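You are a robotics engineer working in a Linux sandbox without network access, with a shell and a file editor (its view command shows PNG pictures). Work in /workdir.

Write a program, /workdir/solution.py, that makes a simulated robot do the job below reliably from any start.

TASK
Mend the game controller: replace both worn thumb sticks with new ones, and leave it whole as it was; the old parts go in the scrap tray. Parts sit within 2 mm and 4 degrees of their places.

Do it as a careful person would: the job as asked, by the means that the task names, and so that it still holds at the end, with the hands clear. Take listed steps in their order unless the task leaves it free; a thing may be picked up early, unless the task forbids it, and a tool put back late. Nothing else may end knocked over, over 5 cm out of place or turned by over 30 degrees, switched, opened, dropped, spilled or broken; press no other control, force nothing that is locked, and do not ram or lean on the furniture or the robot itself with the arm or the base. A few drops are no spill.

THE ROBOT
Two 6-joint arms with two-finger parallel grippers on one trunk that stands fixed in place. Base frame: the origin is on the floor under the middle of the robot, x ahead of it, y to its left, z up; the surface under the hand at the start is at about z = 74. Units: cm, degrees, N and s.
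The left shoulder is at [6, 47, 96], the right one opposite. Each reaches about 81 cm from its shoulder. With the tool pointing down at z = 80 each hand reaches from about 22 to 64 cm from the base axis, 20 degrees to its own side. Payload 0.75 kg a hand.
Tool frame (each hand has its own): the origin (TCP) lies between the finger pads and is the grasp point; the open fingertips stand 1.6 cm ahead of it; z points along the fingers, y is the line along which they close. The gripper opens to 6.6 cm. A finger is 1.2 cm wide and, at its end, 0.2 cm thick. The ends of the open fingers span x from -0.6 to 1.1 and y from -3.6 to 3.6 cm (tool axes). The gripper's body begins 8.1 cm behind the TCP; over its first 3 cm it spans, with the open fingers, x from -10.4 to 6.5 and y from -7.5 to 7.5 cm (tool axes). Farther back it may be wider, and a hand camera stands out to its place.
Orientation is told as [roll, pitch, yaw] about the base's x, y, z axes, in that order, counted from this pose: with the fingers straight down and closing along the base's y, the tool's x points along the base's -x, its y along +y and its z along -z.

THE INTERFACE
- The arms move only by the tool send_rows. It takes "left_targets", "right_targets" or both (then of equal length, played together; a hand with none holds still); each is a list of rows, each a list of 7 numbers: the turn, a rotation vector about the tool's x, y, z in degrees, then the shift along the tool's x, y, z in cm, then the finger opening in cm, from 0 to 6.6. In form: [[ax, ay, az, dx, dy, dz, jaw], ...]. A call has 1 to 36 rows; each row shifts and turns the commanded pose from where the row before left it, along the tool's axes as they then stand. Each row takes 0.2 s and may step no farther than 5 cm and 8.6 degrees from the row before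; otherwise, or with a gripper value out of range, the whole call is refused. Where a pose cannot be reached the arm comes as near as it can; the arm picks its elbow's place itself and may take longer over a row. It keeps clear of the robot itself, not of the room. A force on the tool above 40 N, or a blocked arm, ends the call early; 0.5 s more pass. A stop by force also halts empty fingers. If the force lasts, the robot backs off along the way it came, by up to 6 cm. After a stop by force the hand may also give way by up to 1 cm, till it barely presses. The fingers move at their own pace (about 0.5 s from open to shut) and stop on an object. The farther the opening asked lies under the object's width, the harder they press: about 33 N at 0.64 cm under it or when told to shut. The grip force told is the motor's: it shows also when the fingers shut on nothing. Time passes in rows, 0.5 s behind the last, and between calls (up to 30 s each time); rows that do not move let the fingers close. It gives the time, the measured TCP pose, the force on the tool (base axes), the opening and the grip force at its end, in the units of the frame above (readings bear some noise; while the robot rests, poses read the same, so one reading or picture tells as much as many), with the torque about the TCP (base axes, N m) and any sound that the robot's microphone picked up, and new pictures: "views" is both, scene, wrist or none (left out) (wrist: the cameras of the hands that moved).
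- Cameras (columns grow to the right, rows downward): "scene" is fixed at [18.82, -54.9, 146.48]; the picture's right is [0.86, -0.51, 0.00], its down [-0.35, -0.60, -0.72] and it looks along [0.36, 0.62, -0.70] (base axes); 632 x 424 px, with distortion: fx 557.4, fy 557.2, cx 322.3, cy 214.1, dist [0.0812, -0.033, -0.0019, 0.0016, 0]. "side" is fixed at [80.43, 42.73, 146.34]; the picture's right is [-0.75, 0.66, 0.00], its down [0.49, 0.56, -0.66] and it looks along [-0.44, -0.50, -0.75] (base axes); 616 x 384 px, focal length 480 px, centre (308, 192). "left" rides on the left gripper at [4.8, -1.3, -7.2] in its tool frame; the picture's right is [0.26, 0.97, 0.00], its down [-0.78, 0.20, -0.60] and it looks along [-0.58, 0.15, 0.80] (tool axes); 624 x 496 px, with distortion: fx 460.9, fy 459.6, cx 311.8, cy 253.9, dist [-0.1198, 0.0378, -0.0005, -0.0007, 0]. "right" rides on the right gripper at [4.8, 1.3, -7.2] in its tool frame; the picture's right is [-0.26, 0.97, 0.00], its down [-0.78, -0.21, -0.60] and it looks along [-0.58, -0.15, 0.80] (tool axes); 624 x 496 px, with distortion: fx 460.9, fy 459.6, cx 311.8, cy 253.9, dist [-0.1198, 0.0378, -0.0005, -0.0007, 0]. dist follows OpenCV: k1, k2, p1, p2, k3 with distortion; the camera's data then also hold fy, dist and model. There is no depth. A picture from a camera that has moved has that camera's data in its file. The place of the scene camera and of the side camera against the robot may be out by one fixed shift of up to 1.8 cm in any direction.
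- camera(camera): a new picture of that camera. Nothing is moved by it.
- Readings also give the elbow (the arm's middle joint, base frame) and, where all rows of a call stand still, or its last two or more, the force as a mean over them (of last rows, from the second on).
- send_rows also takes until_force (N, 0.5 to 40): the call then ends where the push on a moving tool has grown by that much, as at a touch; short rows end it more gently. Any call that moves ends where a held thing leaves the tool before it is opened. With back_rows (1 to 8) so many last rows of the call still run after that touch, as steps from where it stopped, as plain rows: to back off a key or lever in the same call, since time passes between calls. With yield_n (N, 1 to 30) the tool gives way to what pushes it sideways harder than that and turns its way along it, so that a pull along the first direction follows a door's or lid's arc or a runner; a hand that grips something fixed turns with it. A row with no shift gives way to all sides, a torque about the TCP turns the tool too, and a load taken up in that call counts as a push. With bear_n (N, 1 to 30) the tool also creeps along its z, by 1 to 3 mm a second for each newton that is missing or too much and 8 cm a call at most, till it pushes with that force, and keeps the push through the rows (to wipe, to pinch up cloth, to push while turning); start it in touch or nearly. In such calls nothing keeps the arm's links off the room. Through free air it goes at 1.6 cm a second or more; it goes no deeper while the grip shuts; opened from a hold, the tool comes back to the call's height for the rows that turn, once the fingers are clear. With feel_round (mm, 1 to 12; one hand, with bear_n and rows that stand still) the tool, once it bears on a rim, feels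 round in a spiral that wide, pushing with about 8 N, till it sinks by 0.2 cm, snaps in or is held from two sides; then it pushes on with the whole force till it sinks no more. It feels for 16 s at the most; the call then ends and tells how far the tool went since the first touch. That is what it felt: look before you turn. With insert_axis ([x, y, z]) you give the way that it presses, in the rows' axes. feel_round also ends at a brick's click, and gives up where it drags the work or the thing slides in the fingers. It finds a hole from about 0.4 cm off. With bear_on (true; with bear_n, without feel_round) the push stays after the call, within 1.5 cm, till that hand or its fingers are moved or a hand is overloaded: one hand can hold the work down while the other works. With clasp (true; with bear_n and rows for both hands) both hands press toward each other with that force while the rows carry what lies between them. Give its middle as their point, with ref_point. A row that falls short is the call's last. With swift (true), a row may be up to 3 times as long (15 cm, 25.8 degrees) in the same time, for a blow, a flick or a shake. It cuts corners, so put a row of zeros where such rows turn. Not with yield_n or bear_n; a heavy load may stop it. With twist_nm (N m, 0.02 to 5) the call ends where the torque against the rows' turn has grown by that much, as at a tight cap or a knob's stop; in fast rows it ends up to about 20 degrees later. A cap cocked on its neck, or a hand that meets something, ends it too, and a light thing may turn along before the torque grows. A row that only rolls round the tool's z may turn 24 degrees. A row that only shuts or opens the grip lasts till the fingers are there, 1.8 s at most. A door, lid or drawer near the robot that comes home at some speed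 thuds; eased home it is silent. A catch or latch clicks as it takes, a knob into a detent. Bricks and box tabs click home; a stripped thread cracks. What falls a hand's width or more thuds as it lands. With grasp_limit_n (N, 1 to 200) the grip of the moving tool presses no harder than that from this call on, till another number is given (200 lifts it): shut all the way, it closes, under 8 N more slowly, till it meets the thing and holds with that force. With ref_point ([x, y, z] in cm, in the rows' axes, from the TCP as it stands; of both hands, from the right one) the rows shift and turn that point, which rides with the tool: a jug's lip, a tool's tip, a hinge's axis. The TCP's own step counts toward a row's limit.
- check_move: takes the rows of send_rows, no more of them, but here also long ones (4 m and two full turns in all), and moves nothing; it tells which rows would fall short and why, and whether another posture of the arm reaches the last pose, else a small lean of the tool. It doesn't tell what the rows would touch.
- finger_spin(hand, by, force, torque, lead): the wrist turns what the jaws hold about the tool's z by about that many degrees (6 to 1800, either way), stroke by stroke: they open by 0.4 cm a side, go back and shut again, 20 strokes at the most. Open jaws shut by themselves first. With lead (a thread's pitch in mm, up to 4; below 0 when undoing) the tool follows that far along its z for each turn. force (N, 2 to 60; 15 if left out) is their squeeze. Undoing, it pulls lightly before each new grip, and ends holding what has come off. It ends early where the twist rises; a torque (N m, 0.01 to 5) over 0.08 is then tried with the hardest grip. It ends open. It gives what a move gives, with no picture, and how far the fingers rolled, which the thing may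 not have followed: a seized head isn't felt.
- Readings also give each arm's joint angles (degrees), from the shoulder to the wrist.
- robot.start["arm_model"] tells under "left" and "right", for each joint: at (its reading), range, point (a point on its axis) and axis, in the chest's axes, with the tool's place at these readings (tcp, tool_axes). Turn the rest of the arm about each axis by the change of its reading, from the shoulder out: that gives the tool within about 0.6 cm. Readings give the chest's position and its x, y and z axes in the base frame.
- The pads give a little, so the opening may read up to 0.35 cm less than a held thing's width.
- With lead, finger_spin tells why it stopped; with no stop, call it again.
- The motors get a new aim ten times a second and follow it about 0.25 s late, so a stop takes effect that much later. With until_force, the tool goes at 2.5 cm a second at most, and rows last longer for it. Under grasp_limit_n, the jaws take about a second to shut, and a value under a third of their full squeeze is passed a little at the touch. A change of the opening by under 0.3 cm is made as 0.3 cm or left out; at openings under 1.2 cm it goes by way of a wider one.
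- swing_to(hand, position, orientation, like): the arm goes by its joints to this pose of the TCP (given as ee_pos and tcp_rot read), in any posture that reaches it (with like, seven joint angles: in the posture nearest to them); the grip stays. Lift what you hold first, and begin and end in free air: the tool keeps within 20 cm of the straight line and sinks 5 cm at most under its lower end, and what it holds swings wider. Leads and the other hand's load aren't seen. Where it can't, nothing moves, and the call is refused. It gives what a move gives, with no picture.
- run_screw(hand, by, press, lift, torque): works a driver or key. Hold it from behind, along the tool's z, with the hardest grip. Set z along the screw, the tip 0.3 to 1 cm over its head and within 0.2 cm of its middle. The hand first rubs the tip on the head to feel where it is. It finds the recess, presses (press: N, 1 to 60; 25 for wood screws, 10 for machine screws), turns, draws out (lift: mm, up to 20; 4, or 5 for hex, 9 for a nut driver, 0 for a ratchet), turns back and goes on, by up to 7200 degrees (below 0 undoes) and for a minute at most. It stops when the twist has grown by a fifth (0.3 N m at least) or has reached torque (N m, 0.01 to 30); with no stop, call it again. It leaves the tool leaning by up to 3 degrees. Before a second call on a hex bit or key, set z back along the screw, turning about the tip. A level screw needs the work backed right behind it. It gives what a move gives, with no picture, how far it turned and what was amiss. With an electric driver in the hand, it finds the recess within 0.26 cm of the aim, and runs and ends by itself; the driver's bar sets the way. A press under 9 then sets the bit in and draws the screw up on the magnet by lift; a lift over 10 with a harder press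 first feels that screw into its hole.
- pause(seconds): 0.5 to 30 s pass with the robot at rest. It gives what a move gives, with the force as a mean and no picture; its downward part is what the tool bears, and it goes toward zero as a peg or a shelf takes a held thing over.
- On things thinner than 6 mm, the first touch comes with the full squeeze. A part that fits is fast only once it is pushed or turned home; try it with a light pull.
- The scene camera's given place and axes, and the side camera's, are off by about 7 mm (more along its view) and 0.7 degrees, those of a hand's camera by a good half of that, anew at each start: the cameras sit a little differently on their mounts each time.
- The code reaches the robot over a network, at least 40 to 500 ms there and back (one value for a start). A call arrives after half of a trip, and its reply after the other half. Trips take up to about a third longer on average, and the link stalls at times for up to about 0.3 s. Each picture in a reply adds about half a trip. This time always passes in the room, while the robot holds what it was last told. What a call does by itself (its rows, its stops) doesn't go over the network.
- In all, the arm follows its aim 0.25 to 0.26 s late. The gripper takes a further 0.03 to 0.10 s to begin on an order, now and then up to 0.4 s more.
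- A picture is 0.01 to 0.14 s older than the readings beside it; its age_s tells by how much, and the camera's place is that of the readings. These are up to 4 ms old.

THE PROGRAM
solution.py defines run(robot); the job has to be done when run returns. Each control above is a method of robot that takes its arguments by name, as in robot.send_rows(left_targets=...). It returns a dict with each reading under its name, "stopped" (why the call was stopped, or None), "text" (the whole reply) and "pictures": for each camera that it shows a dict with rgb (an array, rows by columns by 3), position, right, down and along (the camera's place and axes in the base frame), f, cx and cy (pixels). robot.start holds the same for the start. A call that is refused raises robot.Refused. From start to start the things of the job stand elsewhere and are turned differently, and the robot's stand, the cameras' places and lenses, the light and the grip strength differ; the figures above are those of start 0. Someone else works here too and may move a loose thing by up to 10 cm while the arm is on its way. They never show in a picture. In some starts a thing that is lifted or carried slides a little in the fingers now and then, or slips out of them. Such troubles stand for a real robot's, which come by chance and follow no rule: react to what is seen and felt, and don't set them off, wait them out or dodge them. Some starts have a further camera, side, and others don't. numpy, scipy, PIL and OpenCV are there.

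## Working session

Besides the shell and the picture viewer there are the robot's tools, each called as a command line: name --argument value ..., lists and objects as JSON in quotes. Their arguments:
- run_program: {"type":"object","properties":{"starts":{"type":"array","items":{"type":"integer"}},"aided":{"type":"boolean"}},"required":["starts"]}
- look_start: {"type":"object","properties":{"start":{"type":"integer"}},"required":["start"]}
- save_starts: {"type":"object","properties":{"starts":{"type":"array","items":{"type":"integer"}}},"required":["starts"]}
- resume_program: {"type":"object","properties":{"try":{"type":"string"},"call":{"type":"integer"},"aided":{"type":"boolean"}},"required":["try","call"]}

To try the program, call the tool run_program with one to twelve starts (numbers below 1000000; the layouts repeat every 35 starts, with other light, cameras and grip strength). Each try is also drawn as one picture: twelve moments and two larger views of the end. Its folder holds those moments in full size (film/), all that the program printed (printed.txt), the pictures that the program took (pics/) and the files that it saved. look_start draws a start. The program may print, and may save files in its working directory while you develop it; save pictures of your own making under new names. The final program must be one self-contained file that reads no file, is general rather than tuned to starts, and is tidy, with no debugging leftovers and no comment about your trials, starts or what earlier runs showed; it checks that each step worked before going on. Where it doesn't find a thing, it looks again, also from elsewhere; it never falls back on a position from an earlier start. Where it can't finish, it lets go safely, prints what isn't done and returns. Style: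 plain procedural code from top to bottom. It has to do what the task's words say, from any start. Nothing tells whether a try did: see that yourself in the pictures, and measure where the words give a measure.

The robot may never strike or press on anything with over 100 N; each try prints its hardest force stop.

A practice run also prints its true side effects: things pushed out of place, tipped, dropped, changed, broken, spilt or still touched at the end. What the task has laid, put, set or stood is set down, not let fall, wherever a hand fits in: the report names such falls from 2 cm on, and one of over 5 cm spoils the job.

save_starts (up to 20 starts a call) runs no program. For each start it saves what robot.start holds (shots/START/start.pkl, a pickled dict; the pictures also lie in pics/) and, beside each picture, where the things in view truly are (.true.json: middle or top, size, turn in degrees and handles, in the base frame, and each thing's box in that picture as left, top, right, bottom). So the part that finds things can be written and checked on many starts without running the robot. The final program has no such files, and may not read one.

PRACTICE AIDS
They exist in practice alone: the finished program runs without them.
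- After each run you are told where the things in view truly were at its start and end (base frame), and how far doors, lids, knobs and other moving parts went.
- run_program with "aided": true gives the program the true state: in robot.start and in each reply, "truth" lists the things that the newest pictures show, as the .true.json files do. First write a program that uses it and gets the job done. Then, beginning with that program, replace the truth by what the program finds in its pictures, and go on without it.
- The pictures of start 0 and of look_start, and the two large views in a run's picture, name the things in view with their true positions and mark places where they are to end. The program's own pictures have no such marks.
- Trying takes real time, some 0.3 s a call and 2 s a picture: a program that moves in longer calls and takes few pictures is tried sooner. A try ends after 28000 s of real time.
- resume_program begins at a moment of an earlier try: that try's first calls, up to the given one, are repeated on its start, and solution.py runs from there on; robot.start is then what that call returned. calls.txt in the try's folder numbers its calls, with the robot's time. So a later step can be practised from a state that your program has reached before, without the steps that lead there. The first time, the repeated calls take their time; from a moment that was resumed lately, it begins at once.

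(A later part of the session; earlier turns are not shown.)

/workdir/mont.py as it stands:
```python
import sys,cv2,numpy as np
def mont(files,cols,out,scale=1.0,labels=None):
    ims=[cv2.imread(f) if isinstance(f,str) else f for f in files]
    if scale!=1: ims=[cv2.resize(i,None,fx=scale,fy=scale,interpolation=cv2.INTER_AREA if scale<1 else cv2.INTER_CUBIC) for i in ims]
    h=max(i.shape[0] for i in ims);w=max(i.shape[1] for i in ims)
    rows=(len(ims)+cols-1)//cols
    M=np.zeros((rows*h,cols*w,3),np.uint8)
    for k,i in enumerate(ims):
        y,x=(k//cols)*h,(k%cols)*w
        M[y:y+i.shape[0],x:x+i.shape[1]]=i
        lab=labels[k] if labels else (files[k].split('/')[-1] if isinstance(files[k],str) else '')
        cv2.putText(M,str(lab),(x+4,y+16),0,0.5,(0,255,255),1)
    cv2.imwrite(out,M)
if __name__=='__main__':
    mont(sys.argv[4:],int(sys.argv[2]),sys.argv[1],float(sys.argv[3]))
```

run_program --starts '[260,261,262,263,264,265,266,267,268,269,270,271]'

```text
start 260: the program ran to its end; ended at 839 s after 392 calls; force stops 0; side effects: none; picture: runs/071_start260/film.png
truly, at the start (base frame, cm): game controller middle [35.0, 3.3, 75.1], turned -27.0 degrees; new thumb stick middle [42.1, 27.2, 75.3], turned -32.0 degrees; new thumb stick middle [41.2, -10.6, 75.3], turned 172.0 degrees; stick retainer middle [36.0, 5.2, 75.7], turned -27.0 degrees; controller faceplate middle [36.1, 5.4, 76.1], turned -27.0 degrees; worn thumb stick middle [33.9, 6.2, 76.6], turned -27.0 degrees; worn thumb stick middle [38.0, 4.1, 76.6], turned -27.0 degrees; scrap top [43.8, -22.0, 74.4], turned -90.0 degrees; scrap tray middle [43.8, -22.0, 75.4], turned -90.0 degrees; controller leaflet middle [64.0, -1.8, 87.3], turned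 -87.0 degrees; phone frame middle [27.6, 41.0, 75.4], turned -90.0 degrees; flat battery middle [36.8, 41.0, 75.4], turned -90.0 degrees; large parts rest middle [36.8, 41.0, 74.9], turned -90.0 degrees; phone back shell middle [46.0, 41.0, 75.5], turned -90.0 degrees
truly, at the end (base frame, cm): game controller middle [35.1, 3.6, 75.1], turned -26.0 degrees; new thumb stick middle [38.1, 4.5, 76.6], turned 154.0 degrees; new thumb stick middle [34.0, 6.5, 76.6], turned -26.0 degrees; stick retainer middle [36.0, 5.5, 75.7], turned -26.0 degrees; controller faceplate middle [36.2, 5.8, 76.1], turned -26.0 degrees; worn thumb stick middle [46.2, -24.1, 75.7], turned -90.0 degrees; worn thumb stick middle [41.6, -24.0, 75.7], turned -180.0 degrees; scrap top [43.8, -22.0, 74.4], turned -90.0 degrees; flat battery middle [36.8, 41.0, 75.4], turned -90.0 degrees; phone frame middle [27.6, 41.0, 75.4], turned -90.0 degrees; large parts rest middle [36.8, 41.0, 74.9], turned -90.0 degrees; cloth tray middle [36.8, -45.0, 75.1], turned -90.0 degrees; phone back shell middle [46.0, 41.0, 75.5], turned -90.0 degrees; scrap tray middle [43.8, -22.0, 75.4], turned -90.0 degrees; phone leaflet middle [64.7, 61.5, 87.3], turned -90.0 degrees
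Both thumb sticks are replaced, and the worn ones are in the scrap tray.

start 261: the program ran to its end; ended at 701 s after 382 calls; force stops 0; side effects: none; picture: runs/071_start261/film.png
truly, at the start (base frame, cm): game controller middle [36.2, 24.3, 75.1], turned -80.0 degrees; new thumb stick middle [43.1, 11.8, 75.3], turned -132.0 degrees; new thumb stick middle [48.8, 7.1, 75.3], turned -125.0 degrees; controller faceplate middle [38.6, 24.7, 76.1], turned -80.0 degrees; worn thumb stick middle [37.9, 26.9, 76.6], turned -80.0 degrees; worn thumb stick middle [38.7, 22.4, 76.6], turned -80.0 degrees; scrap top [53.8, -12.0, 74.4], turned -90.0 degrees; phone frame middle [37.6, 51.0, 75.4], turned -90.0 degrees; flat battery middle [46.8, 51.0, 75.4], turned -90.0 degrees; large parts rest middle [46.8, 51.0, 74.9], turned -90.0 degrees; phone back shell middle [56.0, 51.0, 75.5], turned -90.0 degrees; scrap tray middle [53.8, -12.0, 75.4], turned -90.0 degrees
truly, at the end (base frame, cm): game controller middle [36.9, 24.7, 75.1], turned -80.0 degrees; new thumb stick middle [38.6, 27.4, 76.6], turned -79.0 degrees; new thumb stick middle [39.4, 22.9, 76.6], turned -79.0 degrees; stick retainer middle [39.0, 25.1, 75.7], turned -80.0 degrees; controller faceplate middle [39.3, 25.2, 76.1], turned -80.0 degrees; worn thumb stick middle [51.8, -9.5, 75.7], turned -45.0 degrees; worn thumb stick middle [55.8, -13.9, 75.7], turned -180.0 degrees; scrap top [53.9, -12.0, 74.4], turned -90.0 degrees; cloth tray middle [46.8, -35.0, 75.1], turned -90.0 degrees; phone frame middle [37.6, 51.0, 75.4], turned -90.0 degrees; flat battery middle [46.8, 51.0, 75.4], turned -90.0 degrees; large parts rest middle [46.8, 51.0, 74.9], turned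 -90.0 degrees; phone back shell middle [56.0, 51.0, 75.5], turned -90.0 degrees; scrap tray middle [53.9, -12.0, 75.4], turned -90.0 degrees
Both thumb sticks are replaced, and the worn ones are in the scrap tray.

start 262: the program ran to its end; ended at 1102 s after 468 calls; force stops 0; side effects: none; picture: runs/071_start262/film.png
truly, at the start (base frame, cm): game controller middle [44.2, 1.4, 75.1], turned -26.0 degrees; new thumb stick middle [44.9, 13.1, 75.3], turned 59.0 degrees; new thumb stick middle [44.3, 26.9, 75.3], turned 114.0 degrees; controller faceplate middle [45.3, 3.6, 76.1], turned -26.0 degrees; worn thumb stick middle [43.1, 4.3, 76.6], turned -26.0 degrees; worn thumb stick middle [47.2, 2.3, 76.6], turned -26.0 degrees; scrap top [48.8, -22.0, 74.4], turned -90.0 degrees; flat battery middle [41.8, 41.0, 75.4], turned -90.0 degrees; phone frame middle [32.6, 41.0, 75.4], turned -90.0 degrees; large parts rest middle [41.8, 41.0, 74.9], turned -90.0 degrees; phone back shell middle [51.0, 41.0, 75.5], turned -90.0 degrees; scrap tray middle [48.8, -22.0, 75.4], turned -90.0 degrees
truly, at the end (base frame, cm): game controller middle [45.2, 2.2, 75.1], turned -23.0 degrees; new thumb stick middle [48.2, 3.2, 76.6], turned 158.0 degrees; new thumb stick middle [43.9, 5.0, 76.6], turned -22.0 degrees; stick retainer middle [46.1, 4.1, 75.7], turned -22.0 degrees; controller faceplate middle [46.2, 4.4, 76.1], turned -23.0 degrees; worn thumb stick middle [50.6, -23.6, 75.7], turned 136.0 degrees; worn thumb stick middle [51.0, -19.5, 75.7], turned -179.0 degrees; scrap top [48.8, -22.0, 74.4], turned -90.0 degrees; cloth tray middle [41.8, -45.0, 75.1], turned -90.0 degrees; large parts rest middle [41.8, 41.0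, 74.9], turned -90.0 degrees; phone back shell middle [51.0, 41.0, 75.5], turned -90.0 degrees; scrap tray middle [48.8, -22.0, 75.4], turned -90.0 degrees
Trouble: the plate slipped out of the fingers.
Trouble: the left hand was stopped on its way.
Both thumb sticks are replaced, and the worn ones are in the scrap tray.

start 263: the program ran to its end; ended at 667 s after 407 calls; force stops 0; side effects: none; picture: runs/071_start263/film.png
truly, at the start (base frame, cm): game controller middle [34.7, 8.3, 75.1], turned -38.0 degrees; new thumb stick middle [46.1, 27.5, 75.3], turned -154.0 degrees; new thumb stick middle [48.1, 36.4, 75.3], turned 129.0 degrees; stick retainer middle [36.0, 10.0, 75.7], turned -38.0 degrees; controller faceplate middle [36.2, 10.2, 76.1], turned -38.0 degrees; worn thumb stick middle [34.2, 11.4, 76.6], turned -38.0 degrees; worn thumb stick middle [37.8, 8.6, 76.6], turned -38.0 degrees; scrap top [43.8, -12.0, 74.4], turned -90.0 degrees; phone back shell middle [46.0, 51.0, 75.5], turned -90.0 degrees; flat battery middle [36.8, 51.0, 75.4], turned -90.0 degrees; large parts rest middle [36.8, 51.0, 74.9], turned -90.0 degrees; scrap tray middle [43.8, -12.0, 75.4], turned -90.0 degrees; phone frame middle [27.6, 51.0, 75.4], turned -90.0 degrees; controller leaflet middle [65.4, 6.6, 87.3], turned -87.0 degrees; cloth tray middle [36.8, -35.0, 75.1], turned -90.0 degrees
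truly, at the end (base frame, cm): game controller middle [34.2, 9.0, 75.1], turned -38.0 degrees; new thumb stick middle [33.6, 12.1, 76.6], turned -37.0 degrees; new thumb stick middle [37.3, 9.2, 76.6], turned -37.0 degrees; stick retainer middle [35.5, 10.6, 75.7], turned -38.0 degrees; controller faceplate middle [35.6, 10.9, 76.1], turned -38.0 degrees; worn thumb stick middle [46.2, -13.6, 75.7], turned -89.0 degrees; worn thumb stick middle [46.0, -9.3, 75.7], turned -90.0 degrees; scrap top [44.1, -11.7, 74.4], turned -90.0 degrees; cloth tray middle [36.8, -35.0, 75.1], turned -90.0 degrees; flat battery middle [36.8, 51.0, 75.4], turned -90.0 degrees; phone frame middle [27.6, 51.0, 75.4], turned -90.0 degrees; large parts rest middle [36.8, 51.0, 74.9], turned -90.0 degrees; phone back shell middle [46.0, 51.0, 75.5], turned -90.0 degrees; scrap tray middle [44.1, -11.7, 75.4], turned -90.0 degrees
Trouble: the new 2 is not where it was.
Both thumb sticks are replaced, and the worn ones are in the scrap tray.

start 264: the program ran to its end; ended at 817 s after 453 calls; force stops 0; side effects: none; picture: runs/071_start264/film.png
truly, at the start (base frame, cm): game controller middle [44.9, 17.5, 75.1], turned -84.0 degrees; new thumb stick middle [34.6, 10.7, 75.3], turned 54.0 degrees; new thumb stick middle [30.1, 21.2, 75.3], turned -5.0 degrees; stick retainer middle [47.0, 17.7, 75.7], turned -84.0 degrees; controller faceplate middle [47.2, 17.7, 76.1], turned -84.0 degrees; worn thumb stick middle [46.7, 20.0, 76.6], turned -84.0 degrees; worn thumb stick middle [47.2, 15.4, 76.6], turned -84.0 degrees; scrap top [43.8, -7.0, 74.4], turned -90.0 degrees; scrap tray middle [43.8, -7.0, 75.4], turned -90.0 degrees; cloth tray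 middle [36.8, -30.0, 75.1], turned -90.0 degrees; controller leaflet middle [68.0, 18.1, 87.3], turned -75.0 degrees; flat battery middle [36.8, 56.0, 75.4], turned -90.0 degrees; phone frame middle [27.6, 56.0, 75.4], turned -90.0 degrees; large parts rest middle [36.8, 56.0, 74.9], turned -90.0 degrees; phone back shell middle [46.0, 56.0, 75.5], turned -90.0 degrees
truly, at the end (base frame, cm): game controller middle [45.2, 17.3, 75.1], turned -84.0 degrees; new thumb stick middle [47.6, 15.3, 76.6], turned -84.0 degrees; new thumb stick middle [47.0, 19.8, 76.6], turned 97.0 degrees; stick retainer middle [47.3, 17.6, 75.7], turned -83.0 degrees; controller faceplate middle [47.6, 17.6, 76.1], turned -83.0 degrees; worn thumb stick middle [41.9, -9.3, 75.7], turned -90.0 degrees; worn thumb stick middle [41.3, -4.7, 75.7], turned -90.0 degrees; scrap top [43.8, -7.0, 74.4], turned -90.0 degrees; cloth tray middle [36.8, -30.0, 75.1], turned -90.0 degrees; flat battery middle [36.8, 56.0, 75.4], turned -90.0 degrees; phone frame middle [27.6, 56.0, 75.4], turned -90.0 degrees; large parts rest middle [36.8, 56.0, 74.9], turned -90.0 degrees; phone back shell middle [46.0, 56.0, 75.5], turned -90.0 degrees; scrap tray middle [43.8, -7.0, 75.4], turned -90.0 degrees; controller leaflet middle [68.0, 18.1, 87.3], turned -75.0 degrees
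Trouble: the worn 2 is not where it was.
Both thumb sticks are replaced, and the worn ones are in the scrap tray.

start 265: the program ran to its end; ended at 670 s after 401 calls; force stops 0; side effects: none; picture: runs/071_start265/film.png
truly, at the start (base frame, cm): game controller middle [26.5, 11.6, 75.1], turned -60.0 degrees; new thumb stick middle [39.5, 18.9, 75.3], turned 21.0 degrees; new thumb stick middle [43.9, 4.5, 75.3], turned -117.0 degrees; controller faceplate middle [28.5, 12.8, 76.1], turned -60.0 degrees; worn thumb stick middle [27.1, 14.6, 76.6], turned -60.0 degrees; worn thumb stick middle [29.4, 10.7, 76.6], turned -60.0 degrees; scrap top [43.8, -12.0, 74.4], turned -90.0 degrees; scrap tray middle [43.8, -12.0, 75.4], turned -90.0 degrees; flat battery middle [36.8, 51.0, 75.4], turned -90.0 degrees; phone frame middle [27.6, 51.0, 75.4], turned -90.0 degrees; large parts rest middle [36.8, 51.0, 74.9], turned -90.0 degrees; phone back shell middle [46.0, 51.0, 75.5], turned -90.0 degrees; controller leaflet middle [68.4, 16.2, 87.3], turned -78.0 degrees; cloth tray middle [36.8, -35.0, 75.1], turned -90.0 degrees
truly, at the end (base frame, cm): game controller middle [26.6, 11.5, 75.1], turned -60.0 degrees; new thumb stick middle [27.3, 14.5, 76.6], turned -59.0 degrees; new thumb stick middle [29.6, 10.5, 76.6], turned -60.0 degrees; stick retainer middle [28.4, 12.5, 75.7], turned -60.0 degrees; controller faceplate middle [28.7, 12.7, 76.1], turned -60.0 degrees; worn thumb stick middle [42.1, -13.9, 75.7], turned 90.0 degrees; worn thumb stick middle [45.9, -9.8, 75.7], turned -90.0 degrees; scrap top [43.8, -12.0, 74.4], turned -90.0 degrees; cloth tray middle [36.8, -35.0, 75.1], turned -90.0 degrees; flat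 battery middle [36.8, 51.0, 75.4], turned -90.0 degrees; phone frame middle [27.6, 51.0, 75.4], turned -90.0 degrees; large parts rest middle [36.8, 51.0, 74.9], turned -90.0 degrees; phone back shell middle [46.0, 51.0, 75.5], turned -90.0 degrees; scrap tray middle [43.8, -12.0, 75.4], turned -90.0 degrees; controller leaflet middle [68.4, 16.2, 87.3], turned -78.0 degrees
Both thumb sticks are replaced, and the worn ones are in the scrap tray.

start 266: the program ran to its end; ended at 349 s after 226 calls; force stops 0; side effects: none; picture: runs/071_start266/film.png
truly, at the start (base frame, cm): game controller middle [43.7, -0.6, 75.1], turned -147.0 degrees; new thumb stick middle [52.6, 13.1, 75.3], turned -103.0 degrees; new thumb stick middle [57.7, 9.8, 75.3], turned 101.0 degrees; controller faceplate middle [45.0, -2.6, 76.1], turned -147.0 degrees; worn thumb stick middle [46.8, -1.1, 76.6], turned -147.0 degrees; worn thumb stick middle [42.9, -3.6, 76.6], turned -147.0 degrees; scrap top [58.8, -22.0, 74.4], turned -90.0 degrees; scrap tray middle [58.8, -22.0, 75.4], turned -90.0 degrees
truly, at the end (base frame, cm): game controller middle [40.5, 2.3, 75.1], turned -99.0 degrees; new thumb stick middle [52.6, 13.1, 75.3], turned -103.0 degrees; new thumb stick middle [61.1, 1.0, 75.3], turned 90.0 degrees; stick retainer middle [37.7, 18.7, 74.4], turned -100.0 degrees; controller faceplate middle [45.1, 18.7, 74.6], turned -100.0 degrees; worn thumb stick middle [58.9, 15.3, 75.3], turned -84.0 degrees; worn thumb stick middle [51.3, 2.2, 75.3], turned -84.0 degrees; scrap top [58.8, -22.0, 74.4], turned -90.0 degrees; phone frame middle [42.6, 41.0, 75.4], turned -90.0 degrees; flat battery middle [51.8, 41.0, 75.4], turned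 -90.0 degrees; large parts rest middle [51.8, 41.0, 74.9], turned -90.0 degrees; cloth tray middle [51.8, -45.0, 75.1], turned -90.0 degrees; phone back shell middle [61.0, 41.0, 75.5], turned -90.0 degrees; scrap tray middle [58.8, -22.0, 75.4], turned -90.0 degrees
Trouble: the worn 2 does not come loose.
Trouble: the new 1 is not where it was.
Trouble: there is no way to move the new 1.
Trouble: there is no way to move the new 1.
Trouble: there is no way to move the new 1.
Trouble: there is no way to move the new 1.
Trouble: there is no way to move the new 1.
Trouble: there is no way to move the new 1.
Trouble: there is no way to move the new 1.
Trouble: there is no way to move the new 1.
Trouble: there is no way to move the new 1.
Not done: put the new 1 on; put the new 2 on; put the retainer on; put the plate on; put the worn 1 in the tray; put the worn 2 in the tray; put the controller back

start 267: the program ran to its end; ended at 785 s after 447 calls; force stops 0; side effects: none; picture: runs/071_start267/film.png
truly, at the start (base frame, cm): game controller middle [43.3, 10.8, 75.1], turned -122.0 degrees; new thumb stick middle [56.8, 8.5, 75.3], turned 99.0 degrees; new thumb stick middle [58.1, 21.5, 75.3], turned 180.0 degrees; stick retainer middle [45.0, 9.6, 75.7], turned -122.0 degrees; controller faceplate middle [45.3, 9.5, 76.1], turned -122.0 degrees; worn thumb stick middle [46.3, 11.6, 76.6], turned -122.0 degrees; worn thumb stick middle [43.8, 7.7, 76.6], turned -122.0 degrees; scrap top [58.8, -17.0, 74.4], turned -90.0 degrees; phone frame middle [42.6, 46.0, 75.4], turned -90.0 degrees; scrap tray middle [58.8, -17.0, 75.4], turned -90.0 degrees; flat battery middle [51.8, 46.0, 75.4], turned -90.0 degrees; large parts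 rest middle [51.8, 46.0, 74.9], turned -90.0 degrees; phone back shell middle [61.0, 46.0, 75.5], turned -90.0 degrees; cloth tray middle [51.8, -40.0, 75.1], turned -90.0 degrees
truly, at the end (base frame, cm): game controller middle [43.5, 10.4, 75.1], turned -122.0 degrees; new thumb stick middle [46.5, 11.3, 76.6], turned 58.0 degrees; new thumb stick middle [44.1, 7.4, 76.6], turned -122.0 degrees; stick retainer middle [45.3, 9.3, 75.7], turned -122.0 degrees; controller faceplate middle [45.5, 9.1, 76.1], turned -122.0 degrees; worn thumb stick middle [61.2, -14.7, 75.7], turned 180.0 degrees; worn thumb stick middle [57.2, -18.8, 75.7], turned -135.0 degrees; scrap top [58.8, -17.0, 74.4], turned -90.0 degrees; phone frame middle [42.6, 46.0, 75.4], turned -90.0 degrees; cloth tray middle [51.8, -40.0, 75.1], turned -90.0 degrees; flat battery middle [51.8, 46.0, 75.4], turned -90.0 degrees; large parts rest middle [51.8, 46.0, 74.9], turned -90.0 degrees; phone back shell middle [61.0, 46.0, 75.5], turned -90.0 degrees; scrap tray middle [58.8, -17.0, 75.4], turned -90.0 degrees
Both thumb sticks are replaced, and the worn ones are in the scrap tray.

start 268: the program ran to its end; ended at 807 s after 469 calls; force stops 0; side effects: none; picture: runs/071_start268/film.png
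truly, at the start (base frame, cm): game controller middle [33.6, -7.2, 75.1], turned -67.0 degrees; new thumb stick middle [44.9, -11.3, 75.3], turned 141.0 degrees; new thumb stick middle [54.0, 19.2, 75.3], turned -41.0 degrees; stick retainer middle [35.5, -6.4, 75.7], turned -67.0 degrees; controller faceplate middle [35.8, -6.3, 76.1], turned -67.0 degrees; worn thumb stick middle [34.6, -4.3, 76.6], turned -67.0 degrees; worn thumb stick middle [36.4, -8.5, 76.6], turned -67.0 degrees; scrap top [48.8, -27.0, 74.4], turned -90.0 degrees; scrap tray middle [48.8, -27.0, 75.4], turned -90.0 degrees; cloth tray middle [41.8, -50.0, 75.1], turned -90.0 degrees; phone frame middle [32.6, 36.0, 75.4], turned -90.0 degrees; flat battery middle [41.8, 36.0, 75.4], turned -90.0 degrees; large parts rest middle [41.8, 36.0, 74.9], turned -90.0 degrees; phone back shell middle [51.0, 36.0, 75.5], turned -90.0 degrees; controller leaflet middle [73.6, -4.4, 87.3], turned -88.0 degrees
truly, at the end (base frame, cm): game controller middle [35.1, -7.2, 75.1], turned -65.0 degrees; new thumb stick middle [36.0, -4.2, 76.6], turned 115.0 degrees; new thumb stick middle [38.0, -8.4, 76.6], turned -64.0 degrees; stick retainer middle [37.0, -6.3, 75.7], turned -65.0 degrees; controller faceplate middle [37.3, -6.2, 76.1], turned -65.0 degrees; worn thumb stick middle [46.4, -24.1, 75.7], turned -135.0 degrees; worn thumb stick middle [51.2, -28.4, 75.7], turned -136.0 degrees; scrap top [48.8, -27.0, 74.4], turned -90.0 degrees; phone frame middle [32.6, 36.0, 75.4], turned -90.0 degrees; flat battery middle [41.8, 36.0, 75.4], turned -90.0 degrees; large parts rest middle [41.8, 36.0, 74.9], turned -90.0 degrees; cloth tray middle [41.8, -50.0, 75.1], turned -90.0 degrees;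 phone back shell middle [51.0, 36.0, 75.5], turned -90.0 degrees; scrap tray middle [48.8, -27.0, 75.4], turned -90.0 degrees; phone leaflet middle [69.7, 56.5, 87.3], turned -90.0 degrees
Trouble: the worn 2 does not come loose.
Both thumb sticks are replaced, and the worn ones are in the scrap tray.

start 269: the program ran to its end; ended at 657 s after 403 calls; force stops 0; side effects: none; picture: runs/071_start269/film.png
truly, at the start (base frame, cm): game controller middle [38.7, 10.4, 75.1], turned -127.0 degrees; new thumb stick middle [50.8, 0.0, 75.3], turned -79.0 degrees; new thumb stick middle [51.8, 27.4, 75.3], turned -31.0 degrees; stick retainer middle [40.3, 9.2, 75.7], turned -127.0 degrees; controller faceplate middle [40.6, 9.0, 76.1], turned -127.0 degrees; worn thumb stick middle [41.7, 11.0, 76.6], turned -127.0 degrees; worn thumb stick middle [39.0, 7.3, 76.6], turned -127.0 degrees; scrap top [38.7, -10.4, 74.4], turned 154.0 degrees; scrap tray middle [38.7, -10.4, 75.4], turned 154.0 degrees; flat battery middle [36.8, 41.0, 75.4], turned -90.0 degrees; large parts rest middle [36.8, 41.0, 74.9], turned -90.0 degrees; phone frame middle [27.6, 41.0, 75.4], turned -90.0 degrees; phone back shell middle [46.0, 41.0, 75.5], turned -90.0 degrees; controller leaflet middle [68.4, -5.7, 87.3], turned -78.0 degrees
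truly, at the end (base frame, cm): game controller middle [38.4, 10.4, 75.1], turned -127.0 degrees; new thumb stick middle [38.7, 7.3, 76.6], turned -126.0 degrees; new thumb stick middle [41.5, 10.9, 76.6], turned 54.0 degrees; stick retainer middle [40.1, 9.1, 75.7], turned -127.0 degrees; controller faceplate middle [40.4, 8.9, 76.1], turned -127.0 degrees; worn thumb stick middle [41.8, -10.4, 75.7], turned -116.0 degrees; worn thumb stick middle [38.1, -8.8, 75.7], turned -115.0 degrees; scrap top [39.0, -10.8, 74.4], turned 154.0 degrees; flat battery middle [36.8, 41.0, 75.4], turned -90.0 degrees; phone frame middle [27.6, 41.0, 75.4], turned -90.0 degrees; large parts rest middle [36.8, 41.0, 74.9], turned -90.0 degrees; cloth tray middle [36.8, -45.0, 75.1], turned -90.0 degrees; phone back shell middle [46.0, 41.0, 75.5], turned -90.0 degrees; scrap tray middle [39.0, -10.8, 75.4], turned 154.0 degrees; phone leaflet middle [64.7, 61.5, 87.3], turned -90.0 degrees
Both thumb sticks are replaced, and the worn ones are in the scrap tray.

start 270: the program ran to its end; ended at 861 s after 493 calls; force stops 0; side effects: none; picture: runs/071_start270/film.png
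truly, at the start (base frame, cm): game controller middle [47.1, 9.8, 75.1], turned -72.0 degrees; new thumb stick middle [69.9, 30.5, 75.3], turned -59.0 degrees; new thumb stick middle [59.4, 6.9, 75.3], turned 117.0 degrees; controller faceplate middle [49.4, 10.5, 76.1], turned -72.0 degrees; worn thumb stick middle [48.4, 12.6, 76.6], turned -72.0 degrees; worn thumb stick middle [49.8, 8.2, 76.6], turned -72.0 degrees; scrap top [58.8, -17.0, 74.4], turned -90.0 degrees; phone frame middle [42.6, 46.0, 75.4], turned -90.0 degrees; flat battery middle [51.8, 46.0, 75.4], turned -90.0 degrees; large parts rest middle [51.8, 46.0, 74.9], turned -90.0 degrees; scrap tray middle [58.8, -17.0, 75.4], turned -90.0 degrees; phone back shell middle [61.0, 46.0, 75.5], turned -90.0 degrees
truly, at the end (base frame, cm): game controller middle [47.8, 10.0, 75.1], turned -70.0 degrees; new thumb stick middle [50.6, 8.5, 76.6], turned -70.0 degrees; new thumb stick middle [49.0, 12.9, 76.6], turned 111.0 degrees; stick retainer middle [49.8, 10.7, 75.7], turned -70.0 degrees; controller faceplate middle [50.1, 10.8, 76.1], turned -70.0 degrees; worn thumb stick middle [61.1, -14.3, 75.7], turned -135.0 degrees; worn thumb stick middle [56.5, -18.8, 75.7], turned -135.0 degrees; scrap top [58.8, -17.0, 74.4], turned -90.0 degrees; phone frame middle [42.6, 46.0, 75.4], turned -90.0 degrees; cloth tray middle [51.8, -40.0, 75.1], turned -90.0 degrees; flat battery middle [51.8, 46.0, 75.4], turned -90.0 degrees; large parts rest middle [51.8, 46.0, 74.9], turned -90.0 degrees; phone back shell middle [61.0, 46.0, 75.5], turned -90.0 degrees; scrap tray middle [58.8, -17.0, 75.4], turned -90.0 degrees
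Both thumb sticks are replaced, and the worn ones are in the scrap tray.

start 271: the program ran to its end; ended at 666 s after 378 calls; force stops 0; side effects: none; picture: runs/071_start271/film.png
truly, at the start (base frame, cm): game controller middle [37.5, 17.9, 75.1], turned -133.0 degrees; new thumb stick middle [35.1, 34.5, 75.3], turned -160.0 degrees; new thumb stick middle [40.2, 4.3, 75.3], turned 171.0 degrees; stick retainer middle [39.0, 16.5, 75.7], turned -133.0 degrees; controller faceplate middle [39.2, 16.3, 76.1], turned -133.0 degrees; worn thumb stick middle [40.6, 18.2, 76.6], turned -133.0 degrees; worn thumb stick middle [37.5, 14.8, 76.6], turned -133.0 degrees; scrap top [43.8, -7.0, 74.4], turned -90.0 degrees; scrap tray middle [43.8, -7.0, 75.4], turned -90.0 degrees; flat battery middle [36.8, 56.0, 75.4], turned -90.0 degrees; phone back shell middle [46.0, 56.0, 75.5], turned -90.0 degrees; large parts rest middle [36.8, 56.0, 74.9], turned -90.0 degrees; phone frame middle [27.6, 56.0, 75.4], turned -90.0 degrees; controller leaflet middle [66.9, 22.2, 87.3], turned -91.0 degrees; cloth tray middle [36.8, -30.0, 75.1], turned -90.0 degrees
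truly, at the end (base frame, cm): game controller middle [37.8, 16.6, 75.1], turned -134.0 degrees; new thumb stick middle [40.9, 16.8, 76.6], turned -135.0 degrees; new thumb stick middle [37.7, 13.5, 76.6], turned -133.0 degrees; stick retainer middle [39.3, 15.2, 75.7], turned -134.0 degrees; controller faceplate middle [39.6, 15.0, 76.1], turned -134.0 degrees; worn thumb stick middle [41.8, -9.2, 75.7], turned -88.0 degrees; worn thumb stick middle [41.7, -4.9, 75.7], turned -86.0 degrees; scrap top [43.8, -7.0, 74.4], turned -90.0 degrees; cloth tray middle [36.8, -30.0, 75.1], turned -90.0 degrees; flat battery middle [36.8, 56.0, 75.4], turned -90.0 degrees; phone frame middle [27.6, 56.0, 75.4], turned -90.0 degrees; large parts rest middle [36.8, 56.0, 74.9], turned -90.0 degrees; phone back shell middle [46.0, 56.0, 75.5], turned -90.0 degrees; controller leaflet middle [66.9, 22.2, 87.3], turned -91.0 degrees; scrap tray middle [43.8, -7.0, 75.4], turned -90.0 degrees
Both thumb sticks are replaced, and the worn ones are in the scrap tray.
```

```bash
cd /workdir && cmp solution.py final_v4.py && echo same && wc -l solution.py && cat endv.py && ls runs | tail -20
```

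```text
same
1737 solution.py
# endv.py prefix starts... : last picture in which the controller lies nearest the picture's middle after the last snap
import sys,glob,json,re,cv2,numpy as np
from mont import mont
pre=sys.argv[1];ims=[];labs=[]
for s in sys.argv[2:]:
    d=f'runs/{pre}_start{s}'
    fs=sorted(glob.glob(d+'/pics/*_left.png')+glob.glob(d+'/pics/*_right.png'),key=lambda f:int(f.split('/')[-1].split('_')[0]))
    best=None
    for f in fs[::-1][:45]:
        im=cv2.imread(f).astype(int)
        blue=(im[...,0]>1.8*im[...,2]+10)&(im[...,0]>60)&(im[...,1]<0.75*im[...,0])
        white=(im.min(2)>150)&(np.ptp(im,axis=2)<45)
        n,l,st,c=cv2.connectedComponentsWithStats(blue.astype(np.uint8))
        k=[i for i in range(1,n) if 500<st[i,4]<9000 and cv2.dilate((l==i).astype(np.uint8),np.ones((25,25)))[white].sum()>500]
        if len(k)==2:
            best=f;break
    ims.append(best or fs[-1]);labs.append(f'{s} {ims[-1].split("/")[-1]} of {fs[-1].split("/")[-1]}')
mont(ims,4,'v/end.png',0.62,labs)
063_start249
064_start249
065_start249
066_start249
067_start249
068_start249
069_start249
070_start259
071_start260
071_start261
071_start262
071_start263
071_start264
071_start265
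071_start266
071_start267
071_start268
071_start269
071_start270
071_start271
```

```bash
cd /workdir && python3 endv.py 071 260 261 262 263 264 265 266 267 268 269 270 271 && cat runs/071_start266/printed.txt | tail -60 && ls runs/071_start266 && ls runs/071_start266/film
```

```text
Trouble: the worn 2 does not come loose.
Trouble: the new 1 is not where it was.
Trouble: there is no way to move the new 1.
Trouble: there is no way to move the new 1.
Trouble: there is no way to move the new 1.
Trouble: there is no way to move the new 1.
Trouble: there is no way to move the new 1.
Trouble: there is no way to move the new 1.
Trouble: there is no way to move the new 1.
Trouble: there is no way to move the new 1.
Trouble: there is no way to move the new 1.
Not done: put the new 1 on; put the new 2 on; put the retainer on; put the plate on; put the worn 1 in the tray; put the worn 2 in the tray; put the controller back
calls.txt
film
film.png
pics
printed.txt
solution.py
00_0s.png
01_22s.png
02_38s.png
03_65s.png
04_86s.png
05_111s.png
06_132s.png
07_168s.png
08_200s.png
09_249s.png
10_294s.png
11_349s.png
```

View /workdir/v/end.png

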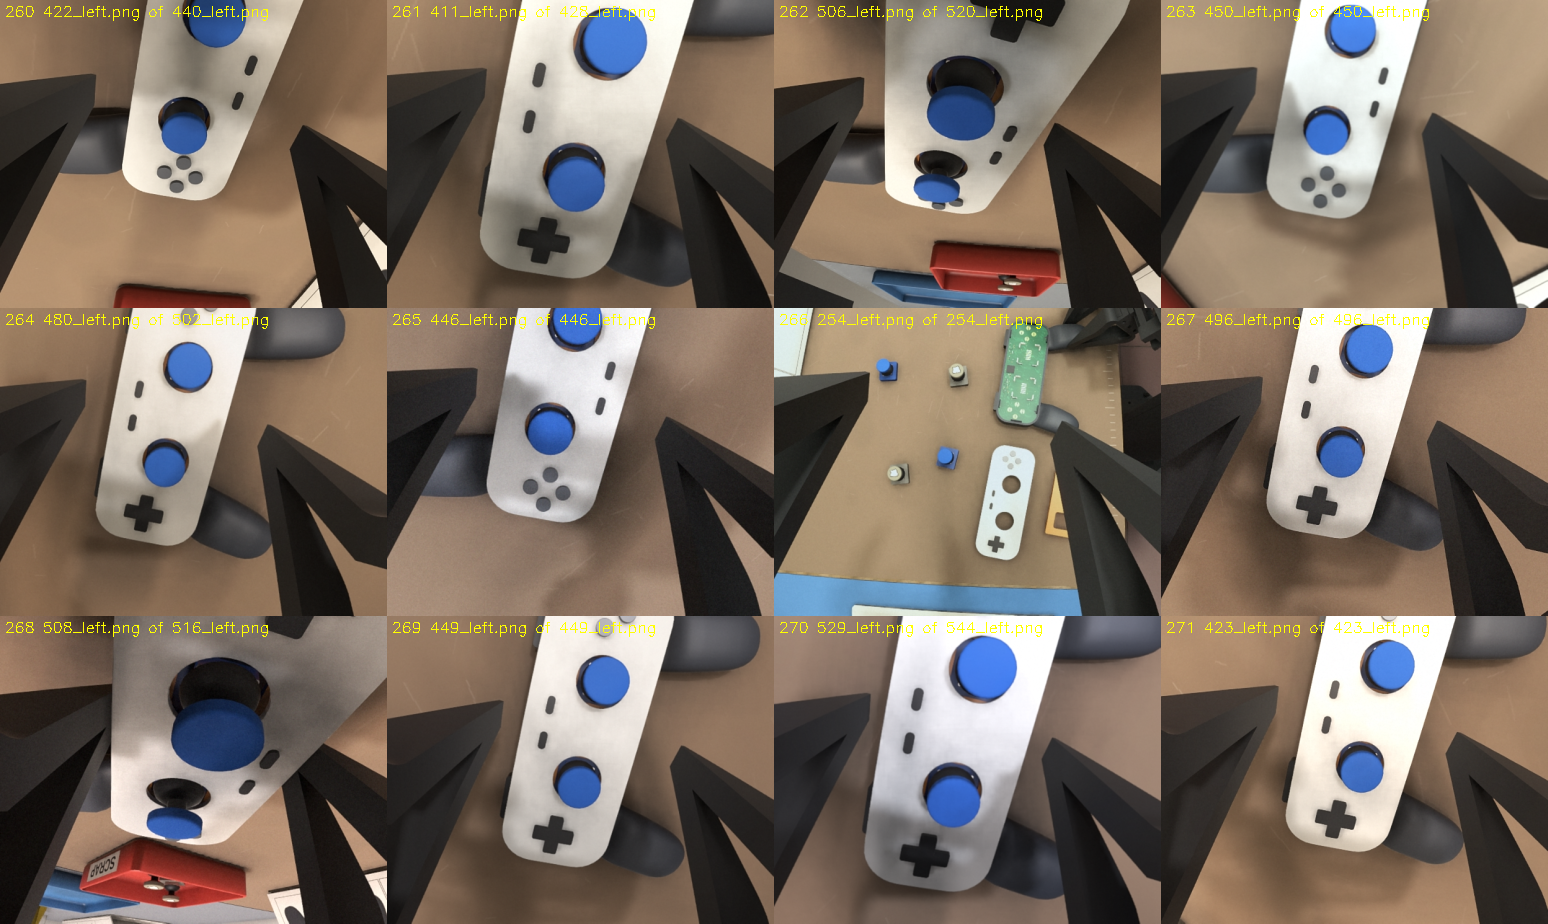

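```bash
cd /workdir && cat src/f_plan.py
```

```text
# ---------------------------------------------------------------- planning
# S["lying"] holds the poses of the things on the table, S["fitted"] the names of the parts in
# the controller, S["mat"] where the table has been seen free. An ease of zero is good; at -2
# the hand touches something or the arm is at a limit.

STAND = [(np.eye(4), box(-20, 19, -80, 80, 0, 86)), (np.eye(4), box(-20, 17.5, -80, 80, 0, 89))]
WORK_YAWS = (-102, -110, -92)
REST = {"left": pose(34, 35, TABLE + 25, 80, 20), "right": pose(34, -35, TABLE + 25, -80, 20)}


def place_of(name):
    return S["lying"]["controller"] @ SEAT[name] if name in S["fitted"] else S["lying"].get(name)


def solids_of(name, T):
    parts = S["fitted"] if name == "controller" else ()
    return [(T, B) for B in SOLID[kind_of(name)]] + [solid for part in parts for solid in solids_of(part, T @ SEAT[part])]


def points_of(name, T):
    return carry(T, box_points(SOLID[kind_of(name)], 1.2))


def solids(*without):
    return [solid for name, T in S["lying"].items() if name not in without for solid in solids_of(name, T)]


def in_tray(name):
    return abs((inv(S["lying"]["tray"]) @ S["lying"][name])[:2, 3]).max() < 5.5


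def holder(W):
    return [(W @ HOLD, B) for B in hand_boxes(3.0)]


def depth(mask):
    """How far each cell lies inside the mask, small holes aside."""
    mask = cv2.morphologyEx(mask.astype(np.uint8), cv2.MORPH_CLOSE, np.ones((7, 7)))
    return cv2.distanceTransform(np.pad(mask, 1), cv2.DIST_L2, 5)[1:-1, 1:-1] * CELL


def map_table(mat, blue_mat):
    """Keep how far each cell lies inside the mat, and how far ahead the table is free."""
    for name, T in S["lying"].items():
        points = carry(inv(T), GRID)[..., :2]
        for B in SOLID[kind_of(name)]:
            mat = mat | np.all((points > B[0, :2] - 2) & (points < B[1, :2] + 2), axis=2)
    S["mat"] = depth(mat)
    far = np.max(GRID[..., 0] * (depth(mat | blue_mat) > 1.5), axis=0, initial=50)
    S["far"] = cv2.erode(far[None], np.ones((1, 17)))[0]


def ease(hand, G, jaw, obstacles, margin=2.5):
    """The least of a hand pose's margins: to the arm's limits, to the robot's stand and the obstacles, and
    to whatever stands leaning back beyond the free table."""
    span, angles, _ = posture(hand, frame(S[hand]["tilt"].T @ G[:3, :3], G[:3, 3]))
    least = min(60.6 - span, (-9 - angles[1]) / 2.5, (120 - abs(angles[3])) / 8, (angles[4] - 2) / 8, (126 - angles[4]) / 5,
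                (175 - abs(angles[5])) / 8) - margin
    if least < -2:
        return least
    points = carry(G, hand_points(jaw))
    ahead = np.min(S["far"][cells(points)[1]] + 0.5 * (points[:, 2] - TABLE) - points[:, 0])
    room = clearance(points, STAND + obstacles) - 0.5
    return min(least, ahead, room, 4 * room)


def choose(options, score):
    """An early option that scores well, else the first that scores zero, else the best. Gives its score too."""
    best = None, -99
    for n, option in enumerate(options):
        value = score(option)
        if value > best[1] + 0.1:
            best = option, value
        if best[1] >= max(0, 0.5 - n / 200):
            break
    return best


def free_spots(name, near, yaws, obstacles, hands=("left",), reach=64):
    """Poses within the hands' reach where a part has mat and room around it, the nearest first."""
    points = points_of(name, pose())
    places = GRID[::6, ::6, :2][S["mat"][::6, ::6] > 3]
    for hand in hands:
        places = places[norm(places - SHOULDER[hand][:2], axis=1) < reach]
    for x, y in places[np.argsort(norm(places - near[:2, 3], axis=1))]:
        for yaw in yaws:
            T = pose(x, y, near[2, 3], yaw)
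            placed = carry(T, points)
            if S["mat"][cells(placed)].min() > 2 and clearance(placed, obstacles) > 2.5:
                yield T


def fitting_grip(name, twist=0):
    return pose(0, 0, GRIP[kind_of(name)][0], 180 + twist, 20)


def openings(name, grip):
    """The fingers' opening before and after they close on a part in this grip."""
    return GRIP[name + " bridge" if name in GATE and abs(grip[0, 1]) > 0.7 else kind_of(name)][1:]


def carrying_grips(name):
    """The usual ways to grip a lying part. A toppled stick is taken by its base, best with the hand
    leaning toward its cap, or else end to end."""
    T, z = S["lying"][name], GRIP[kind_of(name)][0]
    if toppled(T):
        by_base = [pose(z=0.25, pitch=lean - tilt_of(T)) @ pose(z=-0.35, yaw=yaw) for lean in (35, 10, -15, -38) for yaw in (0, 180)]
        return by_base + [pose(z=1.2, pitch=-90) @ pose(z=-0.2, yaw=yaw, pitch=lean) for lean in (15, -15, 38, -38) for yaw in (90, -90)]
    pitches, yaws = ((20, 35), range(0, 360, 30)) if name in STICKS else ((20, 35, 0, -20), (180, 0))
    return [pose(0, 0, z + 0.15 * (pitch > 20), yaw, pitch) for pitch in pitches for yaw in yaws]


def cramped_grips(name):
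    """Further ways to grip a part that lies close to something, or at the edge of the hands' reach."""
    if name in GATE:
        middle = pose(0, SEAT["new 1"][1, 3] - SEAT[name][1, 3], GRIP[name + " bridge"][0])
        return [middle @ pose(yaw=yaw) @ pose(-pitch / 80, 0, 0.17 * (abs(pitch) > 20), 0, pitch)
                for pitch in (20, 0, -20, 39, -39) for yaw in (90, -90)]
    if name in STICKS and not toppled(S["lying"][name]):
        return [pose(0, 0, GRIP["new"][0] + 0.15, yaw, pitch) for pitch in (15, 35, -20, -35) for yaw in range(0, 360, 15)]
    return []


def carrying_ease(hand, name, grip, A, B, obstacles, allowance=0):
    """The ease of taking a part from A to B in one grip. The allowance makes up for a cramped start."""
    jaw, width = openings(name, grip)
    end = (41 - max(tilt_of(A @ grip), tilt_of(B @ grip))) / 3
    if end > -2:
        end = min(end, ease(hand, B @ grip, min(jaw, width + 1.5), obstacles))
    least = end if end < -2 else min(end, ease(hand, A @ grip, jaw, obstacles))
    if least < -2:
        return least - 3
    start = raised(A @ grip, 5)
    way = between(hand, start, raised(B @ grip, 5), 3)
    least = min(least, 27 - len(way), *(ease(hand, G, jaw, obstacles) for G in [start, *way[::-2]]))
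    return least if least < -2 else min(least + allowance, end)


def plan_shift(name, spots, grips=()):
    """A hand, a grip and one of the spots to carry a lying part to, and their ease."""
    T, around = S["lying"][name], solids(name)
    obstacles = {"left": around + (holder(S["lying"]["controller"]) if S["holding"] else []), "right": around}
    takes, best = [], -99
    for group in [grips] if grips else [carrying_grips(name), cramped_grips(name)]:
        if best < -1:
            takes += [(hand, grip, min(ease(hand, above(T @ grip, dz), openings(name, grip)[0], obstacles[hand]) for dz in (0, 5)))
                      for hand in HANDS for grip in group]
            best = max(value for *_, value in takes)
    if best < -2:
        return None, best
    allowance = max(0, 0.5 - best)
    takes = [(hand, grip) for hand, grip, value in takes if value + allowance >= 0]
    return choose(((hand, grip, spot) for spot in spots for hand, grip in takes),
                  lambda o: carrying_ease(o[0], name, o[1], T, o[2], obstacles[o[0]], allowance))


def plan_parking(name):
    """Where to lay a part that comes off, and the ease: a worn stick toward the tray, the others beside the
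    controller, and not at arm's length if there is room nearer."""
    W = S["lying"]["controller"]
    near = level(S["lying"]["tray"], W[2, 3]) if name in WORN else W @ pose(-18, 0)
    yaws, obstacles = yaw_of(W) + np.array([0, -30, 15, -60, -85]), solids("controller") + holder(W)
    for reach in (64,) if name in WORN else (56, 60, 64):
        spots = free_spots(name, near, yaws, solids() + holder(W), reach=reach)
        spot, value = choose(spots, lambda T: carrying_ease("left", name, fitting_grip(name), W @ SEAT[name], T, obstacles))
        if value > -0.5:
            break
    return spot, value


def plan_fitting(name, T, W, twists=(0, -15, 15, -30)):
    """A grip on a part at T and the seat to press it into, and their ease. A stick fits either way round."""
    turns = [(twist, flip) for twist in twists for flip in (0, 180)] if name in NEW else [(0, 0)]
    options = [(fitting_grip(name, twist + flip), SEAT[name] @ pose(yaw=flip)) for twist, flip in turns]
    obstacles = solids(name, "controller") + holder(W)
    return choose(options, lambda o: carrying_ease("left", name, o[0], T, W @ o[1], obstacles))


def work_ease(W):
    """The ease of holding the controller at W and working on it."""
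    obstacles = solids("controller", *NEW)
    return min(ease("right", W @ HOLD, 5.5, obstacles, 3), (20 - abs(wrap(yaw_of(W) + 100))) / 10,
               *(ease("left", W @ SEAT[name] @ fitting_grip(name), 6.6, obstacles, 4.5) for name in WORN))


def plan_work():
    """Where the controller is to lie for the work."""
    W = S["lying"]["controller"]
    spots = free_spots("controller", W, WORK_YAWS, solids("controller", *NEW))
    return W if work_ease(W) >= -0.5 else choose(spots, work_ease)[0]
```

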